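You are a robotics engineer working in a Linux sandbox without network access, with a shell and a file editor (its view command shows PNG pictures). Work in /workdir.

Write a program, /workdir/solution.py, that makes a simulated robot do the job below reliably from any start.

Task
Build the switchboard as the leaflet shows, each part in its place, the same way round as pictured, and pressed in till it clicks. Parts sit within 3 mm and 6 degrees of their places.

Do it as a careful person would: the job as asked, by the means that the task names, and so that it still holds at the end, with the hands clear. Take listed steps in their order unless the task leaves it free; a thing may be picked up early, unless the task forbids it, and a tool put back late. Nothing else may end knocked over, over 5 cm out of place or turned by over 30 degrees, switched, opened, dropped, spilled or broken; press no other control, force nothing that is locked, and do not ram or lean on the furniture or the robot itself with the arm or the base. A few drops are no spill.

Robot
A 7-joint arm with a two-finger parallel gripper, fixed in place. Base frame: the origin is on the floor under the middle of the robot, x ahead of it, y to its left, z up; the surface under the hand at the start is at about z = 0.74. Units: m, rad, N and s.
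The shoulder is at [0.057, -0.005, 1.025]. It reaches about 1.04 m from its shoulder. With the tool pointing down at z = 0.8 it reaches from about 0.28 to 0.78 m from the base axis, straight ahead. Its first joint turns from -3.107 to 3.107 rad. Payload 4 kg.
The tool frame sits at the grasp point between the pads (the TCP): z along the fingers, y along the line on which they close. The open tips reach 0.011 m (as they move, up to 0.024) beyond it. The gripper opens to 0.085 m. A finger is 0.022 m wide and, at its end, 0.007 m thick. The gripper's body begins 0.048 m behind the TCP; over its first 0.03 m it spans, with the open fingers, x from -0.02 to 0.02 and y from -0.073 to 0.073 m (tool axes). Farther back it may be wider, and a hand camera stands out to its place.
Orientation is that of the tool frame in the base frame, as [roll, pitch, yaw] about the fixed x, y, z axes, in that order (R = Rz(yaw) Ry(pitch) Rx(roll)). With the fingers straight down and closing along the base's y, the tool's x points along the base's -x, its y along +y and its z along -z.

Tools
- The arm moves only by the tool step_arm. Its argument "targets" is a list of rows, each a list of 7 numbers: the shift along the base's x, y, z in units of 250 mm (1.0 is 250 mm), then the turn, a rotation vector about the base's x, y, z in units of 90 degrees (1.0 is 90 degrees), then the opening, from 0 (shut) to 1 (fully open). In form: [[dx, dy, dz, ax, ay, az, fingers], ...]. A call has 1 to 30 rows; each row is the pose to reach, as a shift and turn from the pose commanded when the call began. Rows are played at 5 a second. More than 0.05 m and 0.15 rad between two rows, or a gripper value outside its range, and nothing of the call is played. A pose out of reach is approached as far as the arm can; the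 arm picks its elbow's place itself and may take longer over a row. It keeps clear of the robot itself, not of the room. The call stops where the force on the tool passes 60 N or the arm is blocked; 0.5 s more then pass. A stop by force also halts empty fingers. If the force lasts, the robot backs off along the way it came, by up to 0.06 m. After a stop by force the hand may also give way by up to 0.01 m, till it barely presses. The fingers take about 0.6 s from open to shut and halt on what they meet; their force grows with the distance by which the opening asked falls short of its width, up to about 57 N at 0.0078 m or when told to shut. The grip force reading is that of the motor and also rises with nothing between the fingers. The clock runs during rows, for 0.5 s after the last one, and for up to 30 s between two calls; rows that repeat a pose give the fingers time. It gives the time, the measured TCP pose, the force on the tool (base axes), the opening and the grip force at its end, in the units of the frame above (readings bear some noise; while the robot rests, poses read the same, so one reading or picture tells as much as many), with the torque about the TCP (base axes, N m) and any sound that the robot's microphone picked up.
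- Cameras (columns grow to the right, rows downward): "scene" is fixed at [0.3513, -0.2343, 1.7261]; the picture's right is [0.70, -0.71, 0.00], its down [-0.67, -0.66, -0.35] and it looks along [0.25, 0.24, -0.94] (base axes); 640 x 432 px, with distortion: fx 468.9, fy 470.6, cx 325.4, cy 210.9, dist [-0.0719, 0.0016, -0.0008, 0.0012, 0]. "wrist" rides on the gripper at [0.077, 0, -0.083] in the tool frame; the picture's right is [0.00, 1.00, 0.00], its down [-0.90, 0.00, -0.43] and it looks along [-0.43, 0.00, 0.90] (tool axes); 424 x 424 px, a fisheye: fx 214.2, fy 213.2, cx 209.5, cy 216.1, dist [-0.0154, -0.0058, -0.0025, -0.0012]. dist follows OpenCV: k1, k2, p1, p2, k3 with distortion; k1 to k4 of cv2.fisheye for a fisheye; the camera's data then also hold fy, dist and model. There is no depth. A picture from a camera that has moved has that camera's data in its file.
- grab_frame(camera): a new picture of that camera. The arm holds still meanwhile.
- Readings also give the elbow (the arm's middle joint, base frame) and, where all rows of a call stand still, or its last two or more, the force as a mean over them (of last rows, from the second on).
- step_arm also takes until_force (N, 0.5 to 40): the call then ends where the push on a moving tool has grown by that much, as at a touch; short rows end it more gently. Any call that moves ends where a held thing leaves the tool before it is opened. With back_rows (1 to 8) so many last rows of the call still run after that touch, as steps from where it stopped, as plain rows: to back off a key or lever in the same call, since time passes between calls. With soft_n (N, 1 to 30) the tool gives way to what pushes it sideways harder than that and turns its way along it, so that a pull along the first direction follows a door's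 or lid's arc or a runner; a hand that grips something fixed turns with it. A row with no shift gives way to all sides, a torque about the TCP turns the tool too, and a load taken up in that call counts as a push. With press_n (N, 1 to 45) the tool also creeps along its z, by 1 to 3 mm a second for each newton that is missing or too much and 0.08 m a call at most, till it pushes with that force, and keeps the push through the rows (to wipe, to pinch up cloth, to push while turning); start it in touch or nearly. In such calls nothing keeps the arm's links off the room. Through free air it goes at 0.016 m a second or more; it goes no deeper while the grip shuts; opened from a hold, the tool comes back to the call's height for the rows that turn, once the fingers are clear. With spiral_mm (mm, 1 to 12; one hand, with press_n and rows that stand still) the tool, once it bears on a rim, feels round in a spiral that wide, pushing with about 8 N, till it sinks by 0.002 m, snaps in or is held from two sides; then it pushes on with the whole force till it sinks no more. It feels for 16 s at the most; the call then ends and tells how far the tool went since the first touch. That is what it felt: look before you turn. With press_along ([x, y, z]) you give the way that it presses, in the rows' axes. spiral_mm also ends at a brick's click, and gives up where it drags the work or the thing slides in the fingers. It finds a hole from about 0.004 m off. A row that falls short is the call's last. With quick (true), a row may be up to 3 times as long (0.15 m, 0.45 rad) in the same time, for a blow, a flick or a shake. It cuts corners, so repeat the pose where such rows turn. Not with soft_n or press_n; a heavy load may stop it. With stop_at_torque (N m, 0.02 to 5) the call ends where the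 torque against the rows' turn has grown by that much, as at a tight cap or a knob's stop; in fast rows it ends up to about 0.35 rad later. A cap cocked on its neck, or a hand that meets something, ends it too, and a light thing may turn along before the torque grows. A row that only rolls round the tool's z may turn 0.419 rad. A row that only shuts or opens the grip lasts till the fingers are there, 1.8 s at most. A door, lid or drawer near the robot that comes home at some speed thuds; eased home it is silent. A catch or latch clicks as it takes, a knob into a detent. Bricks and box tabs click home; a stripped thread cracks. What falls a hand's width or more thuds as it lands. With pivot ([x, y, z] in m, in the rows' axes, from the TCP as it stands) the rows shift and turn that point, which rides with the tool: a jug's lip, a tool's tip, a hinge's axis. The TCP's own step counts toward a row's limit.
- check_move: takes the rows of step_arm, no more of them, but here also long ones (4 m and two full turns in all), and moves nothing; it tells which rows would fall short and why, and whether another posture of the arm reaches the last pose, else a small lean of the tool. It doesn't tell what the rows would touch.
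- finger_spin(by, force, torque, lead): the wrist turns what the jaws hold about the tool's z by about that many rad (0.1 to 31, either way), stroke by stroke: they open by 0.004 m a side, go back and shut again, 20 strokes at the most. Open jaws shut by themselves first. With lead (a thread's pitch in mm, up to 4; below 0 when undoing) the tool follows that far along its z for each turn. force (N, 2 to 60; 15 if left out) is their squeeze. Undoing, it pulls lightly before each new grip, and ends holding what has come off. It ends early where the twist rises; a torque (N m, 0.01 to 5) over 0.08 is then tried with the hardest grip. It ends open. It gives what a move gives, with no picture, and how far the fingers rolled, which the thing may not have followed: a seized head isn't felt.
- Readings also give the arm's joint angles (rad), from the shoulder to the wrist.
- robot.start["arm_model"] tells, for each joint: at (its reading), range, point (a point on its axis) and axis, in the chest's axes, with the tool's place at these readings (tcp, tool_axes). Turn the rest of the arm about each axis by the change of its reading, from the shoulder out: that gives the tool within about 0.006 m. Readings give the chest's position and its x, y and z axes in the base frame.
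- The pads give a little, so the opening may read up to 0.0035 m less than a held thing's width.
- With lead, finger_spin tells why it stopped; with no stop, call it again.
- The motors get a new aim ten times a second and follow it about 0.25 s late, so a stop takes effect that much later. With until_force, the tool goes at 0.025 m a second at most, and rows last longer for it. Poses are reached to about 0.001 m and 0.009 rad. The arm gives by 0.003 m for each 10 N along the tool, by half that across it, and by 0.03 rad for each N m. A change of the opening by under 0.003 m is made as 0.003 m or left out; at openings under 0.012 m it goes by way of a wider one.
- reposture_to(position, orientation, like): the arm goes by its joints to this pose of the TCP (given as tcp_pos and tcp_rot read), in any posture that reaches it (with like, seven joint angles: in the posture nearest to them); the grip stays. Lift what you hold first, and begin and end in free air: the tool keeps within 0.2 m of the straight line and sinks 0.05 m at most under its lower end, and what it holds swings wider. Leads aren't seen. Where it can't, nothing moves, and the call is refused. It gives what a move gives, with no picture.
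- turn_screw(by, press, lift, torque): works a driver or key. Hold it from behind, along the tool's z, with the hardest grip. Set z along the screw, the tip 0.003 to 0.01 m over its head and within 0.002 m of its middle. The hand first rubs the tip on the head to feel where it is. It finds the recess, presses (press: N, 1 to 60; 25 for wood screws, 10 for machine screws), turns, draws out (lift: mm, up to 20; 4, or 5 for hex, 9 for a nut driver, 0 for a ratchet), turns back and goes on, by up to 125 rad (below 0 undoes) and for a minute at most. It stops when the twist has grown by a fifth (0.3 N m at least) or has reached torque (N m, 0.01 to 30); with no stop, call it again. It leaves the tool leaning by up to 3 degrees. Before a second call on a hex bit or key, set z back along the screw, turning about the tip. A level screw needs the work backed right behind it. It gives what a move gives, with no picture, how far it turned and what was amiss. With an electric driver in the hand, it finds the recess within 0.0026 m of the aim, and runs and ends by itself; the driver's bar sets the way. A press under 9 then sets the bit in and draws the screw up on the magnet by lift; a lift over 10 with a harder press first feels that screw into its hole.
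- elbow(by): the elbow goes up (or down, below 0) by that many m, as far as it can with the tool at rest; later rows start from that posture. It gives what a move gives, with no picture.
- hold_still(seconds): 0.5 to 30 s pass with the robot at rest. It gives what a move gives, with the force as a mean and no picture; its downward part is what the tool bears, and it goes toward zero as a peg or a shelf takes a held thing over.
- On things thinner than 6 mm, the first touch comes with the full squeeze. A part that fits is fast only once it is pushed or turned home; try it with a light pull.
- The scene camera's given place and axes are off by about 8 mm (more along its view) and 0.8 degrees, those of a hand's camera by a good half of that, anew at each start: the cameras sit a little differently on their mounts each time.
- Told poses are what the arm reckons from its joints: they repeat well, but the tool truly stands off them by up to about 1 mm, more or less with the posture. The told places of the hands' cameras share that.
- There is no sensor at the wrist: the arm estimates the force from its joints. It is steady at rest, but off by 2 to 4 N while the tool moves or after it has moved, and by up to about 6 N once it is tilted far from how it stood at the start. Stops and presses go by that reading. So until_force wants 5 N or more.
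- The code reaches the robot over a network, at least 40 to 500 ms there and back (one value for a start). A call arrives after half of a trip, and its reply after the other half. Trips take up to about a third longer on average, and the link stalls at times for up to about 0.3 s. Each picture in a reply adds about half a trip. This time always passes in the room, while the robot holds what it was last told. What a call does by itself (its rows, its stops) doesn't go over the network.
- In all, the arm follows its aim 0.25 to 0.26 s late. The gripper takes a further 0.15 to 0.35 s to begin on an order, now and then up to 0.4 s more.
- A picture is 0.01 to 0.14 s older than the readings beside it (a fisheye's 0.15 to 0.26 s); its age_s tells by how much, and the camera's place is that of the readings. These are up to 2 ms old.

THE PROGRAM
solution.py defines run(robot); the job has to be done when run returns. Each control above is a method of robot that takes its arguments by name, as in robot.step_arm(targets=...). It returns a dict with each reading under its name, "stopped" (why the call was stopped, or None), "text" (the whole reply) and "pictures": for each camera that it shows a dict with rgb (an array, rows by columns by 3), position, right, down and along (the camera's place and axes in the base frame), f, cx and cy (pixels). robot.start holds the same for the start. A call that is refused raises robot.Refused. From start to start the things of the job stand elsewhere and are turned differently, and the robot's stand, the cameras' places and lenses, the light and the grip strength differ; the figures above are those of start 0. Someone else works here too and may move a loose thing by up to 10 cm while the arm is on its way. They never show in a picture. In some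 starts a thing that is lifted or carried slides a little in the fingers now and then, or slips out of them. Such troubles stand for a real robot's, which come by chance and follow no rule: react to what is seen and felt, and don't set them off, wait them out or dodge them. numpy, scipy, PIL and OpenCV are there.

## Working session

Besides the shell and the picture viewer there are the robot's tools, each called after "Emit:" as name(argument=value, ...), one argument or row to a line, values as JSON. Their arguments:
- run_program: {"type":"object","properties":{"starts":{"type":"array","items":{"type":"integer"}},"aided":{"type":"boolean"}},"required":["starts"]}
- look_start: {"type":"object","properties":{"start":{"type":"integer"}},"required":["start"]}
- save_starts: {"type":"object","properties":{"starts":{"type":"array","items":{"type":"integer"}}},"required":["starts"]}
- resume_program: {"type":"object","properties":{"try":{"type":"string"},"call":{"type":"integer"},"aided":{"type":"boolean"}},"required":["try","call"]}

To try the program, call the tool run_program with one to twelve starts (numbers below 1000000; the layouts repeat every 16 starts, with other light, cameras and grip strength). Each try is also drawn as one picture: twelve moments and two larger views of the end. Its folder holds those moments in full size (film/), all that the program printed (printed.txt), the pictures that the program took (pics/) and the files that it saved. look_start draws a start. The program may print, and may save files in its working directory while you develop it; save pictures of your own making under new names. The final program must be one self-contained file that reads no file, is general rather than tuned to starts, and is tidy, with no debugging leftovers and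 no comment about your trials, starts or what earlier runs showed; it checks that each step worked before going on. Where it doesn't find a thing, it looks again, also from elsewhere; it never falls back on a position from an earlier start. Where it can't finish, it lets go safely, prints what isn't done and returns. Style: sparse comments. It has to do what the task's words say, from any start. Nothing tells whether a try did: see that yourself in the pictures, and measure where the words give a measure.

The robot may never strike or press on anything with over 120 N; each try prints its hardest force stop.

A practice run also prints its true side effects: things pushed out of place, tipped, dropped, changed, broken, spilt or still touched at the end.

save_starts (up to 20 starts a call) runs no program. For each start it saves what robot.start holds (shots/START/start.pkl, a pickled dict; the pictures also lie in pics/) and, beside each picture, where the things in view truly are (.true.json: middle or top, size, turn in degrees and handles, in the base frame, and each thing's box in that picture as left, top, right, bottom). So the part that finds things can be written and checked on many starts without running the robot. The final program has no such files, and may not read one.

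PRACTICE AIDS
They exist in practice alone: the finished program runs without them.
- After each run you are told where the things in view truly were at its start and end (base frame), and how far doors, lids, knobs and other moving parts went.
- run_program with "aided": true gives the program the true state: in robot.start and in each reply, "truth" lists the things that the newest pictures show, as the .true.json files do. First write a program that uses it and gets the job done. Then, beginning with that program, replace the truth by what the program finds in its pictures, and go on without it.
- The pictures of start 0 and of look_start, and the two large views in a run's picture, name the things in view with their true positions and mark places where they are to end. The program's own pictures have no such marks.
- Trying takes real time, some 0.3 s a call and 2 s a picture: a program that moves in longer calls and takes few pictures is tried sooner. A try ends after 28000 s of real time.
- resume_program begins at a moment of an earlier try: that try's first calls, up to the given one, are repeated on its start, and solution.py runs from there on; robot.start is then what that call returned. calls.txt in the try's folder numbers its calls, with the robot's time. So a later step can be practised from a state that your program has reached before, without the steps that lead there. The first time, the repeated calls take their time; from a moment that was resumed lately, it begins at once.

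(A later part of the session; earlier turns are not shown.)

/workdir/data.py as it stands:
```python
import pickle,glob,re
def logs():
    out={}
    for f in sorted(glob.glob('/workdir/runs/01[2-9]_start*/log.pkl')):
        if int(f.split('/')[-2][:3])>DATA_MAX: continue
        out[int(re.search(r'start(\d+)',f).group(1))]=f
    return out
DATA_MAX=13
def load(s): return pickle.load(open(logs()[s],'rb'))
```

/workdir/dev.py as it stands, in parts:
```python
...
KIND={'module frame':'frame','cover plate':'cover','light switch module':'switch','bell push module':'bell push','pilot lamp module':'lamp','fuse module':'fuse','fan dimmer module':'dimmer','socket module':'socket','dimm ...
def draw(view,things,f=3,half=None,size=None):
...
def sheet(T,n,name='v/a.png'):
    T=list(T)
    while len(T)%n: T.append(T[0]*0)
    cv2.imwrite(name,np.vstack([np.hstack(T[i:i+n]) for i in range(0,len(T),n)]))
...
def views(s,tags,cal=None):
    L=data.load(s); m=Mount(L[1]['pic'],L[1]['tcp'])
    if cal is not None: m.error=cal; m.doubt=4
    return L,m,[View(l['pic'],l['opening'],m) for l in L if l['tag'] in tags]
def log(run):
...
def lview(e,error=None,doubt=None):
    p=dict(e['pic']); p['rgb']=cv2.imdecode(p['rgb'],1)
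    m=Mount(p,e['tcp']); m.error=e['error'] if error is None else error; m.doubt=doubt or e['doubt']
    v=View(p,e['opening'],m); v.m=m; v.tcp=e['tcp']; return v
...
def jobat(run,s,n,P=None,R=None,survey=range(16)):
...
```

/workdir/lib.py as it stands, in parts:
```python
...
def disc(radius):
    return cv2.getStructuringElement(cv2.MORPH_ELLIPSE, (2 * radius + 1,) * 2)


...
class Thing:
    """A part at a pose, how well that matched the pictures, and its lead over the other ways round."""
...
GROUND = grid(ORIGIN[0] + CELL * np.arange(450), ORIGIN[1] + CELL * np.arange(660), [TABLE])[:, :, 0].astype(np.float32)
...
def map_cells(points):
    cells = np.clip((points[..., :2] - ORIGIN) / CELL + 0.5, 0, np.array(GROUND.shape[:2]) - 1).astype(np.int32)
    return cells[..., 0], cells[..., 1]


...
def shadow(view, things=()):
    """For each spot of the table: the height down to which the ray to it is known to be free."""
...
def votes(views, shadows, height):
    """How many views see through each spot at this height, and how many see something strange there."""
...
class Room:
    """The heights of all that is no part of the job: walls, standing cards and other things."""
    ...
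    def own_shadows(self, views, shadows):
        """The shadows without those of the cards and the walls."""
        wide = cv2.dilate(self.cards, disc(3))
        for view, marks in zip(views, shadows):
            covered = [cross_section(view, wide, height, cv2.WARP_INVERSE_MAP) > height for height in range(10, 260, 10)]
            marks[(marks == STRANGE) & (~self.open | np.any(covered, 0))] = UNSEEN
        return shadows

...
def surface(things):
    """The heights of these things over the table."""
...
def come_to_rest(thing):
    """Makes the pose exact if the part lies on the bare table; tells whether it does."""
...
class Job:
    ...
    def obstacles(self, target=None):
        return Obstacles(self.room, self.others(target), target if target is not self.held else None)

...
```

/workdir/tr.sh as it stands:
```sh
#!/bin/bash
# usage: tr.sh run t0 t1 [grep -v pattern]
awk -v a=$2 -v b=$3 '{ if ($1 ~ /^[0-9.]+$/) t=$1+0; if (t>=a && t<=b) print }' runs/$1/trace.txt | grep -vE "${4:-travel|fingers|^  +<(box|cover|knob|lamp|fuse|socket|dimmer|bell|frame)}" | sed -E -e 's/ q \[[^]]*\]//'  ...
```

Emit:
run_program(
  starts=[16,19,23,34,42,36],
  aided=true,
)

```text
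start 16: the program ran to its end; ended at 1114 s after 581 calls; force stops 2, the hardest at 60 N; side effects: none; picture: runs/018_start16/film.png
truly, at the start (base frame, m): module frame middle [0.534, -0.011, 0.754], turned -165.0 degrees; light switch module middle [0.723, 0.265, 0.751], turned 113.0 degrees; light switch module middle [0.799, 0.324, 0.751], turned -60.0 degrees; light switch module middle [0.748, -0.001, 0.751], turned 137.0 degrees; light switch module middle [0.683, -0.248, 0.751], turned -131.0 degrees; fan dimmer module middle [0.673, -0.157, 0.761], turned -93.0 degrees; pilot lamp module middle [0.736, 0.189, 0.751], turned 31.0 degrees; fuse module middle [0.693, 0.056, 0.757], turned -88.0 degrees; bell push module middle [0.736, -0.088, 0.757], turned -72.0 degrees; light switch module middle [0.867, -0.223, 0.751], turned -71.0 degrees; socket module middle [0.732, 0.111, 0.756], turned -71.0 degrees; dimmer knob middle [0.687, -0.307, 0.747], turned -91.0 degrees; cover plate middle [0.486, -0.24, 0.752], turned 12.0 degrees; plate rest middle [0.552, -0.219, 0.745], turned -84.0 degrees
truly, at the end (base frame, m): light switch module middle [0.611, 0.211, 0.783], turned -90.0 degrees; light switch module middle [0.611, 0.189, 0.783], turned -90.0 degrees; light switch module middle [0.611, 0.234, 0.783], turned -90.0 degrees; light switch module middle [0.611, 0.256, 0.783], turned -90.0 degrees; fan dimmer module middle [0.611, 0.155, 0.786], turned 90.0 degrees; pilot lamp module middle [0.539, 0.256, 0.782], turned -90.0 degrees; fuse module middle [0.539, 0.234, 0.782], turned -90.0 degrees; bell push module middle [0.539, 0.211, 0.783], turned -90.0 degrees; light switch module middle [0.539, 0.189, 0.783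], turned -90.0 degrees; socket module middle [0.539, 0.155, 0.781], turned -90.0 degrees; dimmer knob middle [0.611, 0.155, 0.805], turned -43.0 degrees; cover plate middle [0.575, 0.2, 0.789], turned -90.0 degrees; plate rest middle [0.572, -0.01, 0.745], turned -90.0 degrees; plate rest middle [0.552, -0.219, 0.745], turned -84.0 degrees; inlet elbow middle [0.517, 0.382, 0.77], turned -90.0 degrees
frame: clicked in
switch: clicked in
switch: clicked in
switch: clicked in
trying again: the part left the fingers
switch: clicked in
dimmer: clicked in
bell push: clicked in
fuse: clicked in
lamp: clicked in
socket: clicked in
switch: clicked in
cover: clicked in
knob: clicked in
robot 1114s real 1041s cpu 72s pics 103 rss 258

start 19: the program ran to its end; ended at 1216 s after 608 calls; force stops 1, the hardest at 60 N; side effects: wf stand tipped; wf spout tipped; wf elbow tipped; wf elbow was pushed out of place; wf spout was pushed out of place; wf stand was pushed out of place; picture: runs/018_start19/film.png
truly, at the start (base frame, m): module frame middle [0.474, -0.089, 0.751], turned 170.0 degrees; light switch module middle [0.729, 0.135, 0.757], turned -86.0 degrees; light switch module middle [0.682, -0.029, 0.751], turned 70.0 degrees; light switch module middle [0.742, -0.148, 0.751], turned -39.0 degrees; light switch module middle [0.705, -0.421, 0.751], turned 72.0 degrees; fan dimmer module middle [0.738, 0.072, 0.761], turned -60.0 degrees; pilot lamp module middle [0.71, 0.222, 0.751], turned 95.0 degrees; fuse module middle [0.72, 0.277, 0.751], turned 66.0 degrees; bell push module middle [0.818, -0.292, 0.751], turned 123.0 degrees; light switch module middle [0.717, -0.295, 0.751], turned 66.0 degrees; socket module middle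 [0.791, 0.266, 0.756], turned 65.0 degrees; dimmer knob middle [0.888, -0.301, 0.747], turned -76.0 degrees; cover plate middle [0.541, -0.334, 0.754], turned 16.0 degrees; plate rest middle [0.572, -0.32, 0.745], turned -90.0 degrees; plate rest middle [0.553, -0.13, 0.745], turned -99.0 degrees
truly, at the end (base frame, m): light switch module middle [0.611, 0.134, 0.783], turned -90.0 degrees; light switch module middle [0.611, 0.156, 0.783], turned -90.0 degrees; light switch module middle [0.611, 0.111, 0.783], turned -90.0 degrees; light switch module middle [0.538, 0.089, 0.783], turned -90.0 degrees; fan dimmer module middle [0.61, 0.055, 0.786], turned 90.0 degrees; pilot lamp module middle [0.539, 0.156, 0.782], turned -90.0 degrees; fuse module middle [0.539, 0.134, 0.782], turned -90.0 degrees; bell push module middle [0.538, 0.111, 0.783], turned -90.0 degrees; light switch module middle [0.611, 0.089, 0.783], turned -90.0 degrees; socket module middle [0.538, 0.055, 0.781], turned -90.0 degrees; dimmer knob middle [0.61, 0.055, 0.805], turned 32.0 degrees; cover plate middle [0.574, 0.1, 0.789], turned -90.0 degrees; plate rest middle [0.553, -0.13, 0.745], turned -99.0 degrees; inlet elbow middle [0.493, 0.212, 0.748], turned 131.0 degrees; fitting stand middle [0.589, 0.237, 0.757], turned 91.0 degrees; filter spout middle [0.729, 0.182, 0.756], turned -142.0 degrees
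frame: clicked in
switch: clicked in
switch: clicked in
switch: clicked in
switch: clicked in
dimmer: clicked in
bell push: clicked in
fuse: clicked in
trying again: something is in the way to the lamp
lamp: clicked in
socket: clicked in
switch: clicked in
cover: clicked in
knob: clicked in
robot 1216s real 1132s cpu 80s pics 107 rss 259

start 23: the program ran to its end; ended at 1248 s after 560 calls; force stops 0; side effects: none; picture: runs/018_start23/film.png
truly, at the start (base frame, m): module frame middle [0.486, -0.074, 0.751], turned 159.0 degrees; light switch module middle [0.808, 0.249, 0.751], turned -114.0 degrees; light switch module middle [0.737, 0.144, 0.751], turned -51.0 degrees; light switch module middle [0.713, -0.212, 0.751], turned 116.0 degrees; light switch module middle [0.766, -0.322, 0.751], turned 42.0 degrees; fan dimmer module middle [0.867, -0.314, 0.761], turned -20.0 degrees; pilot lamp module middle [0.67, 0.117, 0.751], turned -172.0 degrees; fuse module middle [0.703, -0.098, 0.751], turned 146.0 degrees; bell push module middle [0.699, -0.156, 0.757], turned -94.0 degrees; light switch module middle [0.666, -0.332, 0.751], turned -122.0 degrees; socket module middle [0.728, -0.02, 0.756], turned -27.0 degrees; dimmer knob middle [0.742, -0.402, 0.747], turned -117.0 degrees; cover plate middle [0.463, -0.277, 0.754], turned -91.0 degrees; plate rest middle [0.561, -0.119, 0.745], turned -110.0 degrees; inlet elbow middle [0.517, 0.282, 0.77], turned -90.0 degrees; filter spout middle [0.623, 0.273, 0.828], turned -90.0 degrees
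truly, at the end (base frame, m): module frame middle [0.575, 0.1, 0.781], turned -90.0 degrees; light switch module middle [0.808, 0.249, 0.751], turned -114.0 degrees; light switch module middle [0.611, 0.089, 0.783], turned -90.0 degrees; fan dimmer module middle [0.611, 0.055, 0.786], turned 90.0 degrees; pilot lamp module middle [0.67, 0.117, 0.751], turned -172.0 degrees; fuse module middle [0.703, -0.098, 0.751], turned 146.0 degrees; bell push module middle [0.695, -0.138, 0.759], turned -94.0 degrees; socket module middle [0.728, -0.02, 0.756], turned -27.0 degrees; dimmer knob middle [0.742, -0.402, 0.747], turned -117.0 degrees; cover plate middle [0.463, -0.277, 0.754], turned -91.0 degrees; plate rest middle [0.561, -0.119, 0.745], turned -110.0 degrees; switchboard leaflet middle [0.884, -0.04, 0.873], turned -90.0 degrees; plate rest middle [0.487, -0.316, 0.745], turned -110.0 degrees; filter spout middle [0.623, 0.273, 0.828], turned -90.0 degrees; fitting stand middle [0.585, 0.273, 0.752], turned -90.0 degrees
frame: clicked in
switch: clicked in
switch: clicked in
switch: clicked in
switch: clicked in
dimmer: clicked in
trying again: the part left the fingers
trying again: the bell push is no longer there
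trying again: the bell push is no longer there
trying again: the bell push is no longer there
trying again: the bell push is no longer there
trying again: the bell push is no longer there
trying again: the bell push is no longer there
too many searches
robot 1248s real 1022s cpu 123s pics 158 rss 256

start 34: the program ran to its end; ended at 1099 s after 540 calls; force stops 2, the hardest at 60 N; side effects: none; picture: runs/018_start34/film.png
truly, at the start (base frame, m): module frame middle [0.449, -0.018, 0.754], turned 169.0 degrees; light switch module middle [0.7, 0.237, 0.751], turned -103.0 degrees; light switch module middle [0.748, 0.175, 0.751], turned 0.0 degrees; light switch module middle [0.665, 0.127, 0.757], turned 10.0 degrees; light switch module middle [0.723, 0.04, 0.751], turned 102.0 degrees; fan dimmer module middle [0.856, -0.28, 0.761], turned -126.0 degrees; pilot lamp module middle [0.777, 0.34, 0.751], turned 176.0 degrees; fuse module middle [0.646, -0.056, 0.751], turned 128.0 degrees; bell push module middle [0.729, -0.068, 0.757], turned -78.0 degrees; light switch module middle [0.745, -0.169, 0.751], turned 85.0 degrees; socket module middle [0.727, 0.104, 0.756], turned -82.0 degrees; dimmer knob middle [0.709, -0.262, 0.747], turned 72.0 degrees; cover plate middle [0.591, -0.236, 0.754], turned -92.0 degrees; plate rest middle [0.514, -0.017, 0.745], turned -83.0 degrees; plate rest middle [0.591, -0.236, 0.745], turned -92.0 degrees
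truly, at the end (base frame, m): light switch module middle [0.611, 0.234, 0.783], turned -90.0 degrees; light switch module middle [0.611, 0.189, 0.783], turned -90.0 degrees; light switch module middle [0.539, 0.189, 0.783], turned -90.0 degrees; light switch module middle [0.611, 0.256, 0.783], turned -90.0 degrees; fan dimmer module middle [0.611, 0.155, 0.786], turned 90.0 degrees; pilot lamp module middle [0.539, 0.256, 0.782], turned -90.0 degrees; fuse module middle [0.539, 0.234, 0.782], turned -90.0 degrees; bell push module middle [0.539, 0.211, 0.783], turned -91.0 degrees; light switch module middle [0.611, 0.211, 0.783], turned -90.0 degrees; socket module middle [0.539, 0.155, 0.781], turned -90.0 degrees; dimmer knob middle [0.611, 0.155, 0.805], turned -11.0 degrees; cover plate middle [0.575, 0.2, 0.789], turned -90.0 degrees; plate rest middle [0.514, -0.017, 0.745], turned -83.0 degrees; plate rest middle [0.591, -0.236, 0.745], turned -92.0 degrees; inlet elbow middle [0.517, 0.382, 0.77], turned -90.0 degrees
frame: clicked in
switch: clicked in
switch: clicked in
switch: clicked in
switch: clicked in
dimmer: clicked in
bell push: clicked in
fuse: clicked in
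lamp: clicked in
socket: clicked in
switch: clicked in
cover: clicked in
knob: clicked in
robot 1099s real 1026s cpu 59s pics 87 rss 281

start 42: the program ran to its end; ended at 218 s after 99 calls; force stops 0; side effects: none; picture: runs/018_start42/film.png
truly, at the start (base frame, m): module frame middle [0.549, -0.009, 0.754], turned -87.0 degrees; light switch module middle [0.715, 0.306, 0.751], turned -76.0 degrees; light switch module middle [0.626, 0.315, 0.751], turned 103.0 degrees; light switch module middle [0.73, 0.006, 0.751], turned -177.0 degrees; light switch module middle [0.9, -0.208, 0.751], turned 170.0 degrees; fan dimmer module middle [0.711, 0.175, 0.761], turned 130.0 degrees; pilot lamp module middle [0.805, 0.409, 0.751], turned -138.0 degrees; fuse module middle [0.728, -0.271, 0.751], turned -7.0 degrees; bell push module middle [0.665, -0.023, 0.751], turned 2.0 degrees; light switch module middle [0.688, -0.155, 0.751], turned 131.0 degrees; socket module middle [0.699, 0.083, 0.756], turned -174.0 degrees; dimmer knob middle [0.784, -0.207, 0.747], turned 139.0 degrees; cover plate middle [0.545, -0.223, 0.754], turned -95.0 degrees; plate rest middle [0.549, -0.009, 0.745], turned -87.0 degrees; inlet elbow middle [0.517, 0.382, 0.77], turned -90.0 degrees
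truly, at the end (base frame, m): module frame middle [0.575, 0.2, 0.781], turned -90.0 degrees; light switch module middle [0.715, 0.306, 0.751], turned -76.0 degrees; light switch module middle [0.626, 0.315, 0.751], turned 103.0 degrees; light switch module middle [0.73, 0.006, 0.751], turned -177.0 degrees; light switch module middle [0.9, -0.208, 0.751], turned 170.0 degrees; fan dimmer module middle [0.711, 0.175, 0.761], turned 130.0 degrees; pilot lamp module middle [0.805, 0.409, 0.751], turned -138.0 degrees; fuse module middle [0.728, -0.271, 0.751], turned -7.0 degrees; bell push module middle [0.665, -0.023, 0.751], turned 2.0 degrees; light switch module middle [0.688, -0.155, 0.751], turned 131.0 degrees; socket module middle [0.699, 0.083, 0.756], turned -174.0 degrees; dimmer knob middle [0.784, -0.207, 0.747], turned 139.0 degrees; cover plate middle [0.545, -0.223, 0.754], turned -95.0 degrees; filter spout middle [0.623, 0.373, 0.828], turned -90.0 degrees; fitting stand middle [0.585, 0.373, 0.752], turned -90.0 degrees; filter housing middle [0.684, 0.459, 0.79], turned 90.0 degrees
 place: no way there
no picture from one place: no way there
no picture from one place: no way there
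no picture from one place: no way there
no picture from one place: no way there
no picture from one place: no way there
no picture from one place: no way there
no picture from one place: no way there
no picture from one place: no way there
no picture from one place: no way there
no picture from one place: no way there
no picture from one place: no way there
no picture from one place: no way there
trying again: no switch was found
no picture from one place: no way there
no picture from one place: no way there
no picture from one place: no way there
no picture from one place: no way there
no picture from one place: no way there
no picture from one place: no way there
no picture from one place: no way there
no picture from one place: no way there
no picture from one place: no way there
no picture from one place: no way there
no picture from one place: no way there
no picture from one place: no way there
no picture from one place: no way there
no picture from one place: no way there
no picture from one place: no way there
trying again: no switch was found
no picture from one place: no way there
no picture from one place: no way there
no picture from one place: no way there
no picture from one place: no way there
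no picture from one place: no way there
no picture from one place: no way there
no picture from one place: no way there
no picture from one place: no way there
no picture from one place: no way there
no picture from one place: no way there
no picture from one place: no way there
no picture from one place: no way there
no picture from one place: no way there
no picture from one place: no way there
no picture from one place: no way there
trying again: no switch was found
no picture from one place: no way there
no picture from one place: no way there
no picture from one place: no way there
no picture from one place: no way there
no picture from one place: no way there
no picture from one place: no way there
no picture from one place: no way there
no picture from one place: no way there
no picture from one place: no way there
no picture from one place: no way there
no picture from one place: no way there
no picture from one place: no way there
no picture from one place: no way there
no picture from one place: no way there
no picture from one place: no way there
trying again: no switch was found
too many searches
robot 218s real 235s cpu 71s pics 35 rss 276

start 36: the program ran to its end; ended at 1201 s after 668 calls; force stops 1, the hardest at 60 N; side effects: none; picture: runs/018_start36/film.png
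truly, at the start (base frame, m): module frame middle [0.539, -0.11, 0.754], turned 66.0 degrees; light switch module middle [0.674, 0.207, 0.751], turned 24.0 degrees; light switch module middle [0.791, 0.255, 0.751], turned -131.0 degrees; light switch module middle [0.724, -0.079, 0.751], turned 51.0 degrees; light switch module middle [0.697, -0.204, 0.751], turned 82.0 degrees; fan dimmer module middle [0.7, -0.323, 0.761], turned -69.0 degrees; pilot lamp module middle [0.716, 0.137, 0.751], turned -15.0 degrees; fuse module middle [0.715, 0.068, 0.751], turned -78.0 degrees; bell push module middle [0.742, -0.143, 0.757], turned -96.0 degrees; light switch module middle [0.877, -0.303, 0.751], turned -13.0 degrees; socket module middle [0.693, -0.007, 0.756], turned -111.0 degrees; dimmer knob middle [0.857, -0.371, 0.747], turned -179.0 degrees; cover plate middle [0.548, -0.341, 0.754], turned 82.0 degrees; plate rest middle [0.563, -0.118, 0.745], turned -93.0 degrees; inlet elbow middle [0.517, 0.282, 0.77], turned -90.0 degrees; filter spout middle [0.623, 0.273, 0.828], turned -90.0 degrees
truly, at the end (base frame, m): module frame middle [0.575, 0.1, 0.781], turned -90.0 degrees; light switch module middle [0.611, 0.156, 0.783], turned -90.0 degrees; light switch module middle [0.611, 0.111, 0.783], turned -90.0 degrees; light switch module middle [0.611, 0.134, 0.783], turned -90.0 degrees; light switch module middle [0.539, 0.089, 0.783], turned -90.0 degrees; fan dimmer module middle [0.611, 0.055, 0.786], turned -90.0 degrees; pilot lamp module middle [0.539, 0.157, 0.782], turned 90.0 degrees; fuse module middle [0.539, 0.134, 0.782], turned 90.0 degrees; bell push module middle [0.539, 0.112, 0.783], turned -90.0 degrees; light switch module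 middle [0.611, 0.089, 0.783], turned -90.0 degrees; socket module middle [0.539, 0.055, 0.781], turned -90.0 degrees; dimmer knob middle [0.611, 0.055, 0.805], turned 140.0 degrees; cover plate middle [0.575, 0.1, 0.789], turned 90.0 degrees; plate rest middle [0.563, -0.118, 0.745], turned -93.0 degrees; inlet elbow middle [0.517, 0.282, 0.77], turned -90.0 degrees; filter spout middle [0.623, 0.269, 0.828], turned -81.0 degrees
frame: clicked in
trying again: the part left the fingers
switch: clicked in
trying again: the part left the fingers
switch: clicked in
switch: clicked in
switch: clicked in
dimmer: clicked in
bell push: clicked in
fuse: clicked in
lamp: clicked in
socket: clicked in
switch: clicked in
trying again: the part left the fingers
cover: clicked in
knob: clicked in
robot 1201s real 1090s cpu 94s pics 139 rss 256
```

```bash
cd /workdir; cat > t_moved.py <<'E'
from dev import *
import sys
P,R=log(sys.argv[1]); last={}
for n,e in P.items():
    for u in e['truth'] or []:
        if u['name'] not in KIND and u['name'] not in('plate rest','filter housing'):
            c=np.r_[np.array(u['centre'])*1e3,u['yaw']]
            if u['name'] in last and np.abs(c-last[u['name']][0]).max()>1.5 and np.abs(c-last[u['name']][0])[:2].max()<150: print(u['name'],last[u['name']],'->',c,n,e['t'])
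            last[u['name']]=c,n,e['t']
E
python t_moved.py 018_start19 | head; python t_moved.py 018_start36 | head
```

```text
filter spout (array([623., 273., 828., -90.]), 50, 548.2) -> [622. 273. 827. -92.] 51 574.5
filter spout (array([622., 273., 827., -92.]), 51, 574.5) -> [619. 274. 827. -97.] 52 578.4
inlet elbow (array([517., 282., 770., -90.]), 50, 548.2) -> [493. 212. 748. 131.] 53 602.9
fitting stand (array([585., 273., 752., -90.]), 52, 578.4) -> [589. 237. 757.  91.] 53 602.9
filter spout (array([619., 274., 827., -97.]), 52, 578.4) -> [ 729.  182.  756. -141.] 57 648.6
filter spout (array([623., 273., 828., -90.]), 19, 117.6) -> [622. 272. 827. -84.] 20 121.2
filter spout (array([622., 272., 827., -84.]), 20, 121.2) -> [623. 269. 828. -81.] 22 144.5
```

```bash
cd /workdir; ./tr.sh 018_start19 555 606 xxx; echo; ./tr.sh 018_start36 104 146 xxx; cat > t_map.py <<'E'
from dev import *
import sys
run,s,n=sys.argv[1],int(sys.argv[2]),int(sys.argv[3]); P,R=log(run)
job=jobat(run,s,n,P,R); h=job.obstacles().heights
b=job.pilot.box[:3,3]; i,j=map_cells(b+[30,175,0])
im=cv2.applyColorMap(np.uint8(np.clip(h/200,0,1)*255),cv2.COLORMAP_JET)[i-70:i+70,j-70:j+70][::-1,::-1]
v=lview(P[n]); sheet([cv2.resize(im,(560,560),interpolation=cv2.INTER_NEAREST),cv2.resize(v.rgb[...,::-1],(560,560))],2)
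print(GROUND[i-20:i+40:2,j,0]); 
for jj in range(j-8,j+8): print(GROUND[0,jj,1],h[i-20:i+40:2,jj].astype(int).tolist())
print([u for e in P.values() for u in e['truth'] or [] if 'spout' in u['name']][0])
E
python t_map.py 018_start19 19 51
```

```text
 556 fingers 0 tcp [539.4,110.7,844.4 y90] F [1, 0, -1] w 0 clicks 0 
 557.7 travel [539.3,112.1,854.4 y90] tcp [539.5,111.8,854.5 y90] F [0, 0, -1] w 0 clicks 0 
 560.3 feel [539.3,112.1,823.4 y90] -> True tcp [540.2,112.2,828.8 y90] F [0, 0, 1] w 0 clicks 0 TOUCH 
 562.8 ## heard: snap
 562.8 push 20 tcp [539.3,111.9,822.6 y90 l-0,-1] F [-2, -1, 20] w 0 clicks 1 
 564 choose fuse [539.2,134.4,765.4 y-90] -> <fuse [720.3, 278, 750.6] up[-1, 0, 0.07] yaw -114 m 0.87> <grip y w44.3 o58.3 c0.0> [434,92,749.3 y135 l-10,0] False 
 564 pick <fuse [720.3, 278, 750.6] up[-1, 0, 0.07] yaw -114 m 0.87> <grip y w44.3 o58.3 c0.0>
 566.9 fingers 58.3 tcp [536.7,110.8,859.4 y90] F [0, 0, -2] w 58.3 clicks 0 
 574.5 travel [715,266,838.1 y-114 l0,6] tcp [714.6,266.2,838 y-114 l-0,6] F [1, -1, -2] w 58.3 clicks 0 
 574.5 refit -> True <fuse [720.1, 277.4, 750.6] up[-1, 0, 0.07] yaw -114 m 0.81> pic 51 TRUE d [-0.1, -0.4, 0.4] yaw 66 tilt 85 lead 0.00 
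 578.4 feel [715.6,267.7,768.2 y-114 l0,6] -> False tcp [715.9,267.7,767.5 y-115 l-0,6] F [0, -1, 1] w 58.3 clicks 0 
 578.4 refit -> True <fuse [719.9, 276.9, 750.6] up[-1, 0, 0.07] yaw -114 m 0.72> pic 52 TRUE d [0.1, 0.1, 0.4] yaw 66 tilt 85 lead 0.00 
 580.8 fingers 0 tcp [716.1,267.9,768.7 y-115 l0,6] F [0, 0, 2] w 44.5 clicks 0 
 582.2 lay [434,92,749.3 y135 l-10,0] 58.3
 587.8 travel [413.6,113.1,838.6 y134 l0,6] tcp [413.9,113.2,838.3 y134 l0,6] F [0, 0, -1] w 44.5 clicks 0 
 591.2 feel [415.4,111.2,767.7 y134 l0,6] -> False tcp [415.4,111.5,768.1 y135 l-0,6] F [0, 1, 2] w 44.5 clicks 0 
 592.6 fingers 58.3 tcp [415.2,111.1,768.4 y134 l0,6] F [-1, 2, 1] w 58 clicks 0 
 594 choose fuse [539.2,134.4,765.4 y-90] -> <fuse [422, 104, 750.6] up[-1, 0, 0.07] yaw 135 m 0.72> <grip y w44.3 o58.3 c0.6> [422,104,740 y-90] False 
 594 pick <fuse [422, 104, 750.6] up[-1, 0, 0.07] yaw 135 m 0.72> <grip y w44.3 o58.3 c0.6>
 602.9 travel [393.1,132.9,827.4 y-45 l-0,-46] tcp [393.7,132.7,827.8 y-45 l-0,-45] F [0, 0, 0] w 58 clicks 0 
 602.9 refit -> True <fuse [423.8, 102.1, 750.6] up[-1, 0, 0.07] yaw 135 m 0.93> pic 53 TRUE d [-0.8, 0.9, 0.4] yaw -46 tilt 85 lead 0.00 

 104.5 push 30 tcp [574.9,100.7,809.7 y90] F [1, 1, 29] w 0 clicks 0 
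 106.9 push 38 tcp [574.9,100.8,809.6 y90 l-1,0] F [0, 0, 38] w 0 clicks 0 
 109.2 ## heard: snap
 109.2 push 45 tcp [574.4,100.8,809 y90] F [0, 0, 45] w 0 clicks 1 
 110.4 choose switch [610.6,156.6,765.7 y-90] -> <switch [673.7, 207, 750.6] up[1, 0, 0.07] yaw 25 m 0.80> <grip y w46 o55 c3.2 skew> [435.8,107.3,749.3 y25 l10,0] False 
 110.4 pick <switch [673.7, 207, 750.6] up[1, 0, 0.07] yaw 25 m 0.80> <grip y w46 o55 c3.2 skew>
 113 fingers 55 tcp [565.1,99.7,835.6 y90 l1,1] F [1, 0, -1] w 54.8 clicks 0 
 117.6 travel [677.4,207.7,838.2 y-160 l0,-5] tcp [677.7,207.9,837 y-160 l0,-5] F [0, 0, 0] w 54.8 clicks 0 
 117.6 refit -> True <switch [672.9, 206.4, 750.6] up[1, 0, 0.07] yaw 24 m 0.77> pic 19 TRUE d [1.1, 0.6, 0.4] yaw 24 tilt 85 lead 0.12 
 121.2 feel [674.6,206.3,768.3 y-161 l-0,-5] -> False tcp [674.6,206.3,767.3 y-161 l0,-5] F [1, 0, 0] w 54.8 clicks 0 
 121.2 refit -> True <switch [673.1, 206.5, 750.6] up[1, 0, 0.07] yaw 23 m 0.66> pic 20 TRUE d [0.9, 0.5, 0.4] yaw 24 tilt 85 lead 0.12 
 123.2 fingers 0 tcp [674.5,206.7,767.8 y-161 l0,-5] F [1, 0, 0] w 45.2 clicks 0 
 124.5 lay [435.8,107.3,749.3 y25 l10,0] 55
 129.8 travel [423.5,100.5,837.7 y-159 l0,-5] tcp [423.5,100.9,837.2 y-160 l0,-5] F [1, -1, 0] w 44.7 clicks 0 
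 133.3 feel [421.6,99.7,766.8 y-159 l0,-5] -> True tcp [421.8,99.4,768.3 y-159 l0,-5] F [1, 0, 1] w 44.5 clicks 0 stopped in row 2: the force on the tool changed by as much a 
 134.7 fingers 55 tcp [421.8,99.4,768.3 y-159 l0,-5] F [1, 0, 0] w 54.8 clicks 0 
 136 choose switch [610.6,156.6,765.7 y-90] -> <switch [420, 100, 750.6] up[1, 0, 0.07] yaw 25 m 0.66> <grip y w44.3 o58.3 c0.0> [432.3,87.7,749.3 y-45 l10,0] False 
 136 pick <switch [420, 100, 750.6] up[1, 0, 0.07] yaw 25 m 0.66> <grip y w44.3 o58.3 c0.0>
 139.4 fingers 58.3 tcp [423.7,100.5,838 y-159 l0,-5] F [0, 0, -2] w 58 clicks 0 
 141 travel [415.1,97.8,838.2 y-155 l-0,-4] tcp [415.4,97.5,838 y-156 l0,-4] F [1, 0, 1] w 58 clicks 0 
 141 refit -> True <switch [422.3, 99.4, 750.6] up[1, 0, 0.07] yaw 22 m 0.79> pic 21 TRUE d [0.7, 0.6, 0.4] yaw 21 tilt 85 lead 0.12 
 144.5 feel [415.5,96.7,768.2 y-158 l0,-4] -> False tcp [415.8,96.6,768.1 y-158 l-0,-4] F [2, 0, 0] w 58 clicks 0 
 144.5 refit -> True <switch [422.3, 99.6, 750.6] up[1, 0, 0.07] yaw 22 m 0.53> pic 22 TRUE d [0.7, 0.4, 0.4] yaw 21 tilt 85 lead 0.12 
[566. 570. 574. 578. 582. 586. 590. 594. 598. 602. 606. 610. 614. 618. 622. 626. 630. 634. 638. 642. 646. 650. 654. 658. 662. 666. 670. 674. 678. 682.]
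260.0 [34, 34, 34, 34, 34, 34, 34, 34, 34, 34, 34, 34, 34, 34, 34, 34, 34, 34, 34, 26, 18, 10, 10, 10, 10, 10, 10, 0, 0, 0]
262.0 [34, 34, 34, 34, 34, 34, 34, 34, 34, 34, 34, 34, 34, 34, 34, 34, 34, 34, 34, 26, 10, 10, 0, 0, 10, 10, 10, 0, 0, 0]
264.0 [34, 34, 34, 34, 34, 34, 34, 34, 34, 34, 34, 34, 34, 34, 34, 34, 34, 34, 34, 34, 10, 0, 0, 0, 0, 10, 10, 0, 0, 0]
266.0 [34, 34, 34, 34, 34, 34, 34, 34, 34, 34, 34, 34, 34, 34, 34, 34, 34, 26, 34, 34, 10, 0, 0, 0, 0, 10, 10, 0, 0, 0]
268.0 [34, 34, 34, 42, 42, 42, 42, 34, 34, 34, 34, 34, 34, 34, 34, 34, 34, 26, 26, 18, 0, 0, 0, 0, 0, 0, 0, 0, 0, 0]
270.0 [170, 170, 170, 170, 170, 170, 170, 170, 170, 170, 170, 170, 170, 170, 170, 170, 34, 26, 26, 18, 0, 0, 0, 0, 0, 0, 0, 0, 0, 0]
272.0 [170, 170, 170, 170, 170, 170, 170, 170, 170, 170, 170, 170, 170, 170, 170, 170, 34, 26, 26, 18, 0, 0, 0, 0, 0, 0, 0, 0, 0, 0]
274.0 [170, 170, 170, 170, 170, 170, 170, 170, 170, 170, 170, 170, 170, 170, 170, 170, 26, 26, 26, 10, 0, 0, 0, 0, 0, 0, 0, 0, 0, 0]
276.0 [170, 170, 170, 170, 170, 170, 170, 170, 170, 170, 170, 170, 170, 170, 170, 170, 26, 26, 26, 0, 0, 0, 0, 0, 0, 0, 0, 0, 0, 0]
278.0 [170, 170, 170, 170, 170, 170, 170, 170, 170, 170, 170, 170, 170, 170, 170, 170, 26, 18, 26, 0, 0, 0, 0, 0, 0, 0, 0, 0, 0, 0]
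280.0 [170, 170, 170, 170, 170, 170, 170, 170, 170, 170, 170, 170, 170, 170, 170, 26, 26, 18, 18, 0, 0, 0, 0, 0, 0, 0, 0, 0, 0, 0]
282.0 [26, 170, 170, 170, 170, 170, 26, 18, 170, 170, 170, 170, 18, 18, 18, 18, 18, 18, 18, 0, 0, 0, 0, 0, 0, 0, 0, 0, 0, 0]
284.0 [26, 26, 26, 26, 18, 26, 26, 18, 18, 18, 18, 18, 18, 18, 18, 18, 18, 18, 18, 0, 0, 0, 0, 0, 0, 0, 0, 0, 0, 0]
286.0 [18, 18, 18, 18, 18, 18, 26, 18, 18, 18, 18, 18, 18, 18, 18, 18, 18, 18, 18, 0, 0, 0, 0, 0, 0, 0, 0, 0, 0, 0]
288.0 [18, 18, 18, 18, 18, 18, 18, 18, 18, 18, 18, 18, 18, 18, 18, 18, 18, 18, 18, 0, 0, 0, 0, 0, 0, 0, 0, 0, 0, 0]
290.0 [18, 18, 18, 18, 18, 18, 18, 18, 18, 18, 18, 10, 10, 10, 10, 10, 10, 18, 18, 0, 0, 0, 0, 0, 0, 0, 0, 0, 0, 0]
{'name': 'filter spout', 'centre': [0.623, 0.273, 0.828], 'size': [0.021, 0.081, 0.155], 'yaw': -90.0, 'tilt': 0, 'foot_top_z': [0.75, 0.905]}
```

View /workdir/v/a.png

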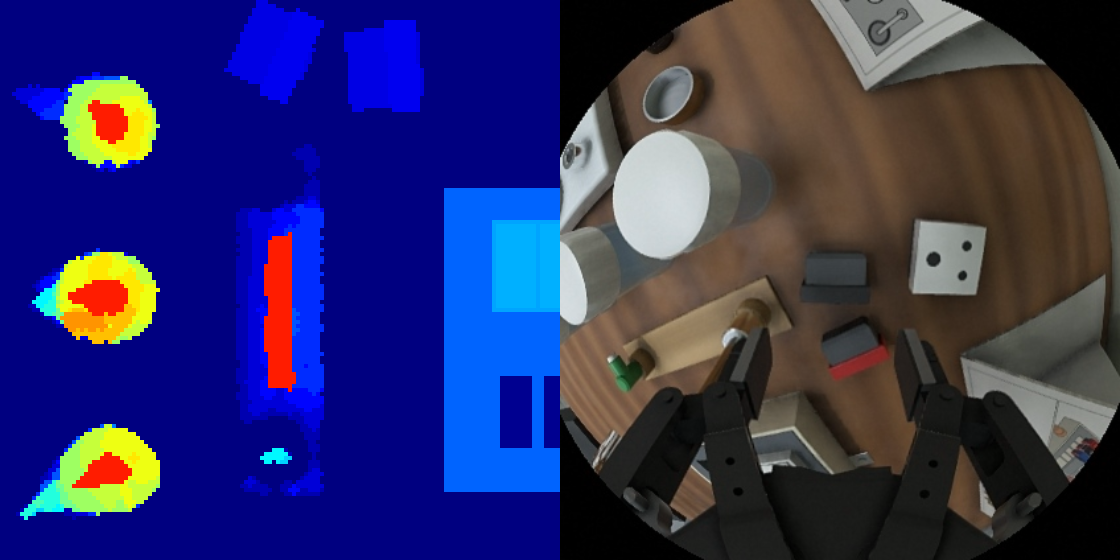

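```bash
cd /workdir; cat > t_st.py <<'E'
from dev import *
import sys,lib
cal=pickle.load(open('cal.pkl','rb')); TH=pickle.load(open('things.pkl','rb'))
out={}
for s in data.logs():
    L,m,V=views(s,['far','near','calib','hub'],cal[s][0]); things=[Thing(*t) for t in TH[s]]
    for t in things: come_to_rest(t)
    room=Room(V); sh=room.own_shadows(V,[shadow(v,things) for v in V])
    i,j=map_cells(things[0].middle+[10,200,0]); sl=np.s_[i-75:i+75,j-75:j+75]
    out[s]=dict(box=things[0].middle,votes=np.array([np.array(votes(V,sh,h))[:,i-75:i+75,j-75:j+75] for h in range(4,170,8)]),things=surface(things)[sl])
pickle.dump(out,open('stand.pkl','wb'))
E
python t_st.py; cat > t_st2.py <<'E'
from dev import *
D=pickle.load(open('stand.pkl','rb')); T=[]
for s,d in D.items():
    heights=np.zeros((150,150),np.float32); solid=np.ones((150,150),np.uint8)
    for (free,strange),height in zip(d['votes'],range(4,170,8)):
        solid=cv2.morphologyEx(solid&(strange>=2)&(strange>3*free),cv2.MORPH_OPEN,disc(1)); heights[solid>0]=height+6
    im=cv2.applyColorMap(np.uint8(np.sqrt(np.clip(heights/200,0,1))*255),cv2.COLORMAP_JET); im[d['things']>0]=(90,90,90)
    f,st=d['votes'][0].astype(float); im2=cv2.cvtColor(np.uint8(255*st/np.maximum(st+f,1)),cv2.COLOR_GRAY2BGR)
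    for m in im,im2: cv2.rectangle(m,(75+(-27-10)//2,75+(583-585)//2),(75+(-27+10)//2,75+(664-585)//2),(255,0,255),1)
    im=np.hstack([im[::-1,::-1][:,20:130],im2[::-1,::-1][:,20:130]]); im=cv2.resize(im,None,fx=1.5,fy=1.5,interpolation=cv2.INTER_NEAREST); cv2.putText(im,str(s),(3,14),0,.5,(255,255,255)); T.append(im)
sheet(T,4)
E
python t_st2.py
```

```text
(no output)
```

View /workdir/v/a.png

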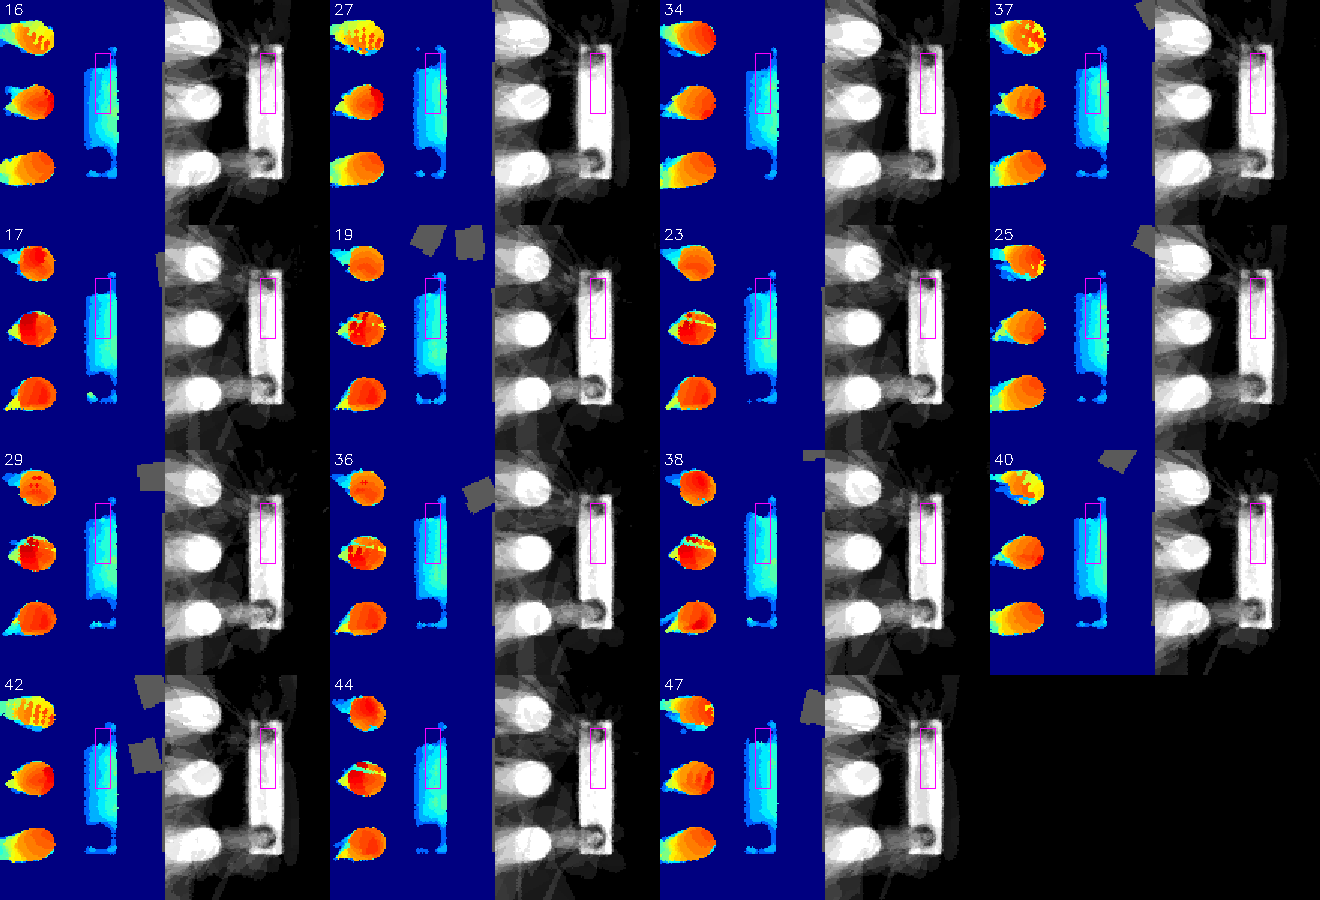

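```bash
cd /workdir; ./tr.sh 018_start42 100 220 "^  +<(box|cover|lamp|fuse|knob|dimmer|bell|frame|socket)" | uniq | head -50
```

```text
 100.2 travel [573.6,200.9,839.6 y90] tcp [573.6,200.8,839.2 y90] F [0, 0, -1] w 0 clicks 0 
 102.5 feel [573.6,200.9,808.6 y90] -> False tcp [573.4,201.3,809.5 y90] F [0, 1, 2] w 0 clicks 0 
 104.9 push 20 tcp [573.5,201.6,809.2 y90] F [-1, 1, 20] w 0 clicks 0 
 107.2 ## heard: snap
 107.2 push 30 tcp [572.6,201.6,808.3 y90 l-1,0] F [0, 2, 30] w 0 clicks 1 
 108.4 choose switch [609.4,256.8,764.8 y-90] -> <switch [624.7, 315.5, 750.6] up[1, 0, 0.07] yaw 102 m 0.80> <grip y w48 o57 c8.2 skew> [405.4,211.5,749.3 y147 l10,0] False 
 108.4 pick <switch [624.7, 315.5, 750.6] up[1, 0, 0.07] yaw 102 m 0.80> <grip y w48 o57 c8.2 skew>
 111.1 fingers 57 tcp [566.3,199.4,838.8 y90 l0,1] F [0, 0, -1] w 56.3 clicks 0 
 113.3 travel [626,305.1,845.3 y90 l0,-5] tcp [626.2,305.4,844.6 y90 l0,-5] F [0, 0, -2] w 56.3 clicks 0 
 113.3 refit -> False <switch [624.6, 314.9, 750.6] up[1, 0, 0.07] yaw 103 m 0.42> pic 19 TRUE d [1.4, 0.1, 0.4] yaw 103 tilt 85 lead 0.13 
 113.3 pick !! Lost the switch is no longer there
 113.3 put_down 
 113.3 search 
 116.5 fingers 85 tcp [626.2,302.9,914.6 y90 l0,-5] F [0, 0, 0] w 84.5 clicks 0 
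 120.9 travel [640.7,-223.6,934.5 y-167 l-0,10] tcp [640.9,-224.3,935 y-166 l0,10] F [1, 1, -2] w 84.5 clicks 0 
 123.3 travel [645.1,-76.2,934.5 y-154 l-0,10] tcp [645.2,-75.8,934 y-154 l0,10] F [1, 1, -1] w 84.5 clicks 0 
 125.7 travel [652.4,72.1,934.5 y-141 l0,10] tcp [652.6,72.3,934.7 y-141 l-0,10] F [-1, 0, -1] w 84.5 clicks 0 
 128.1 travel [661.4,222.9,934.5 y-129 l0,10] tcp [661.4,222.4,935 y-129 l0,10] F [2, 1, 0] w 84.5 clicks 0 
 130.7 travel [615.3,376.7,934.5 y-118 l0,10] tcp [614.9,376.1,934.2 y-119 l-0,10] F [0, 1, -1] w 84.5 clicks 0 
 133.3 travel [490.7,376.7,934.5 y-118 l0,10] tcp [490.7,376.8,934.2 y-118 l0,10] F [0, 0, -1] w 84.5 clicks 0 
 136.2 travel [478.3,172.3,934.5 y-133 l-0,10] tcp [478.1,172.4,934.8 y-133 l0,10] F [0, 1, -1] w 84.5 clicks 0 
 138.8 travel [467.2,-27,934.5 y-150 l0,10] tcp [467.2,-26.6,934.6 y-150 l0,10] F [1, 1, -1] w 84.5 clicks 0 
 141.6 travel [460.7,-223.6,934.5 y-167 l-0,10] tcp [460.2,-223.9,934.2 y-167 l-0,10] F [1, 2, 0] w 84.5 clicks 0 
 146.3 travel [573.9,116.6,935.9 y90 l0,-20] tcp [574.5,116.8,936.4 y90 l0,-20] F [2, 2, -1] w 84.5 clicks 0 
 149.7 travel [581.3,191.9,936.4 y130 l-0,25] tcp [581.5,192.2,936.8 y130 l-0,25] F [0, 0, 1] w 84.5 clicks 0 
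 152.9 travel [594.5,201,935.9 y180 l-0,20] tcp [594.3,201.2,936.5 y-180 l-0,20] F [0, 1, 0] w 84.5 clicks 0 
 156.2 travel [618.8,255.2,934.5 y-130 l-0,-10] tcp [618.6,255,934.4 y-130 l0,-10] F [2, 0, 0] w 84.5 clicks 0 
 159.7 travel [569.4,221.2,935.9 y-80 l-0,20] tcp [569.2,221.2,936.2 y-80 l0,20] F [3, -1, 0] w 84.5 clicks 0 
 162.8 travel [519.2,264.6,935.9 y-50 l0,-20] tcp [519.4,264.9,935.9 y-50 l-0,-20] F [-2, 1, 0] w 84.5 clicks 0 
 162.8 take_stock 
 <switch [728.9, 6.5, 750.6] up[1, 0, 0.07] yaw -177 m 0.87> TRUE d [1.1, -0.5, 0.4] yaw -177 tilt 85
 <switch [713.7, 306.7, 750.6] up[1, 0, 0.07] yaw -76 m 0.85> TRUE d [1.3, -0.7, 0.4] yaw -76 tilt 85
 <switch [899.5, -207.1, 750.6] up[1, 0, 0.07] yaw 170 m 0.82> TRUE d [0.5, -0.9, 0.4] yaw 170 tilt 85
 <switch [687.2, -154.9, 750.6] up[1, 0, 0.07] yaw 131 m 0.82> TRUE d [0.8, -0.1, 0.4] yaw 131 tilt 85
 <switch [624.4, 315.1, 750.6] up[1, 0, 0.07] yaw 101 m 0.75> TRUE d [1.6, -0.1, 0.4] yaw 103 tilt 85 
 162.8 choose switch [609.4,256.8,764.8 y-90] -> <switch [624.4, 315.1, 750.6] up[1, 0, 0.07] yaw 101 m 0.75> <grip y w48 o57 c11.1 skew> [405.5,213.6,749.3 y146 l10,0] False 
 162.8 pick <switch [624.4, 315.1, 750.6] up[1, 0, 0.07] yaw 101 m 0.75> <grip y w48 o57 c11.1 skew>
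 173.2 fingers 57 tcp [519.4,264.9,935.8 y-50 l-0,-20] F [-2, 1, 0] w 56.3 clicks 0 
 182.1 travel [644.2,312,843.1 y102 l12,-15] tcp [644.2,311.6,842.7 y102 l12,-15] F [1, -1, -1] w 56.3 clicks 0 
 182.1 refit -> False <switch [624.8, 315.3, 750.6] up[1, 0, 0.07] yaw 105 m 0.16> pic 35 TRUE d [1.2, -0.3, 0.4] yaw 103 tilt 85 lead 0.10 
 182.1 pick !! Lost the switch is no longer there
 182.1 put_down 
 182.1 search 
 185.6 fingers 85 tcp [656.7,308.7,903.1 y102 l12,-15] F [1, -1, 0] w 84.5 clicks 0 
 185.6 travel !! NoWay no way there
 185.6 take_stock 
 185.6 choose !! Lost no switch was found
 185.6 put_down 
 185.6 search 
 193.2 fingers 85 tcp [656.5,308.5,903 y102 l12,-15] F [1, -1, 0] w 84.5 clicks 0 
```

```bash
cd /workdir; grep -n "bell" runs/018_start23/trace.txt | tail -32 | head -20 | cut -c1-250
```

```text
330: 810.1  refit <bell push [694.8, -132.5, 757.5] up[0.0, 0.0, 1.0] yaw -92 m 0.51>   -> False <bell push [696.4, -132.7, 757.5] up[0.0, 0.0, 1.0] yaw -84 m 0.38> pic 73 TRUE d [-1.4, -5.3, 1.5] yaw -94.0 tilt 31 lead 0.15 (0.1s)
331: 812.5 pick !! Lost the bell push is no longer there
364:          <bell push [694.7, -131.4, 757.5] up[0.0, 0.0, 1.0] yaw -85 m 0.54> TRUE d [0.3, -6.6, 1.5] yaw -94.0 tilt 31 (9.2s)
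365: 870.8 choose  bell push [538.5,112.0,765.6 y-90 l-0,0] -> <bell push [694.7, -131.4, 757.5] up[0.0, 0.0, 1.0] yaw -85 m 0.54> <grip y w44.3 o58.3 c0.0> [538.5,112.0,765.6 y-90 l-0,0] True  (0.1s)
366: 870.8 pick  <bell push [694.7, -131.4, 757.5] up[0.0, 0.0, 1.0] yaw -85 m 0.54> <grip y w44.3 o58.3 c0.0>
369: 891.5  refit <bell push [694.7, -131.4, 757.5] up[0.0, 0.0, 1.0] yaw -85 m 0.54>   -> True <bell push [695.1, -132.5, 757.5] up[0.0, 0.0, 1.0] yaw -93 m 0.54> pic 89 TRUE d [-0.1, -5.5, 1.5] yaw -94.0 tilt 31 lead 0.15 (0.1s)
371: 896.0  refit <bell push [695.1, -132.5, 757.5] up[0.0, 0.0, 1.0] yaw -93 m 0.54>   -> False <bell push [695.2, -131.9, 757.5] up[0.0, 0.0, 1.0] yaw -81 m 0.36> pic 90 TRUE d [-0.2, -6.1, 1.5] yaw -94.0 tilt 31 lead 0.15 (0.1s)
372: 898.3 pick !! Lost the bell push is no longer there
405:          <bell push [695.2, -131.3, 757.5] up[0.0, 0.0, 1.0] yaw -87 m 0.57> TRUE d [-0.2, -6.7, 1.5] yaw -94.0 tilt 31 (10.8s)
406: 955.5 choose  bell push [538.5,112.0,765.6 y-90 l-0,0] -> <bell push [695.2, -131.3, 757.5] up[0.0, 0.0, 1.0] yaw -87 m 0.57> <grip y w44.3 o58.3 c0.0> [538.5,112.0,765.6 y-90 l-0,0] True  (0.1s)
407: 955.5 pick  <bell push [695.2, -131.3, 757.5] up[0.0, 0.0, 1.0] yaw -87 m 0.57> <grip y w44.3 o58.3 c0.0>
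410: 977.6  refit <bell push [695.2, -131.3, 757.5] up[0.0, 0.0, 1.0] yaw -87 m 0.57>   -> True <bell push [695.0, -132.2, 757.5] up[0.0, 0.0, 1.0] yaw -93 m 0.55> pic 106 TRUE d [0.0, -5.8, 1.5] yaw -94.0 tilt 31 lead 0.15 (0.1s)
412: 982.2  refit <bell push [695.0, -132.2, 757.5] up[0.0, 0.0, 1.0] yaw -93 m 0.55>   -> False <bell push [695.6, -132.7, 757.5] up[0.0, 0.0, 1.0] yaw -83 m 0.36> pic 107 TRUE d [-0.6, -5.3, 1.5] yaw -94.0 tilt 31 lead 0.15 (0.1s)
413: 984.5 pick !! Lost the bell push is no longer there
446:          <bell push [694.7, -130.3, 757.5] up[0.0, 0.0, 1.0] yaw -93 m 0.53> TRUE d [0.3, -7.7, 1.5] yaw -94.0 tilt 31 (14.1s)
447:1043.5 choose  bell push [538.5,112.0,765.6 y-90 l-0,0] -> <bell push [694.7, -130.3, 757.5] up[0.0, 0.0, 1.0] yaw -93 m 0.53> <grip y w44.3 o58.3 c0.0> [538.5,112.0,765.6 y-90 l-0,0] True  (0.1s)
448:1043.5 pick  <bell push [694.7, -130.3, 757.5] up[0.0, 0.0, 1.0] yaw -93 m 0.53> <grip y w44.3 o58.3 c0.0>
451:1069.1  refit <bell push [694.7, -130.3, 757.5] up[0.0, 0.0, 1.0] yaw -93 m 0.53>   -> True <bell push [695.0, -132.3, 757.5] up[0.0, 0.0, 1.0] yaw -93 m 0.53> pic 123 TRUE d [-0.0, -5.7, 1.5] yaw -94.0 tilt 31 lead 0.15 (0.1s)
453:1073.9  refit <bell push [695.0, -132.3, 757.5] up[0.0, 0.0, 1.0] yaw -93 m 0.53>   -> False <bell push [694.4, -134.4, 757.5] up[0.0, 0.0, 1.0] yaw -90 m 0.36> pic 124 TRUE d [0.6, -3.6, 1.5] yaw -94.0 tilt 31 lead 0.15 (0.1s)
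454:1076.2 pick !! Lost the bell push is no longer there
```

```bash
cd /workdir; cat > t_v.py <<'E'
from dev import *
import sys
T=[]
for a in sys.argv[1:]:
    run,ns=a.split(':'); P,R=log(run)
    for n in map(int,ns.split(',')):
        r=[r for r in R if r['n']==n]; v=lview(P[n])
        T.append(draw(v,[Thing(x['kind'],x['frame']) for x in r[:1]],2,None if not r else 250,420))
sheet(T,3)
E
python t_v.py 018_start42:19,35 018_start23:73,89,90 018_start36:22
```

```text
(no output)
```

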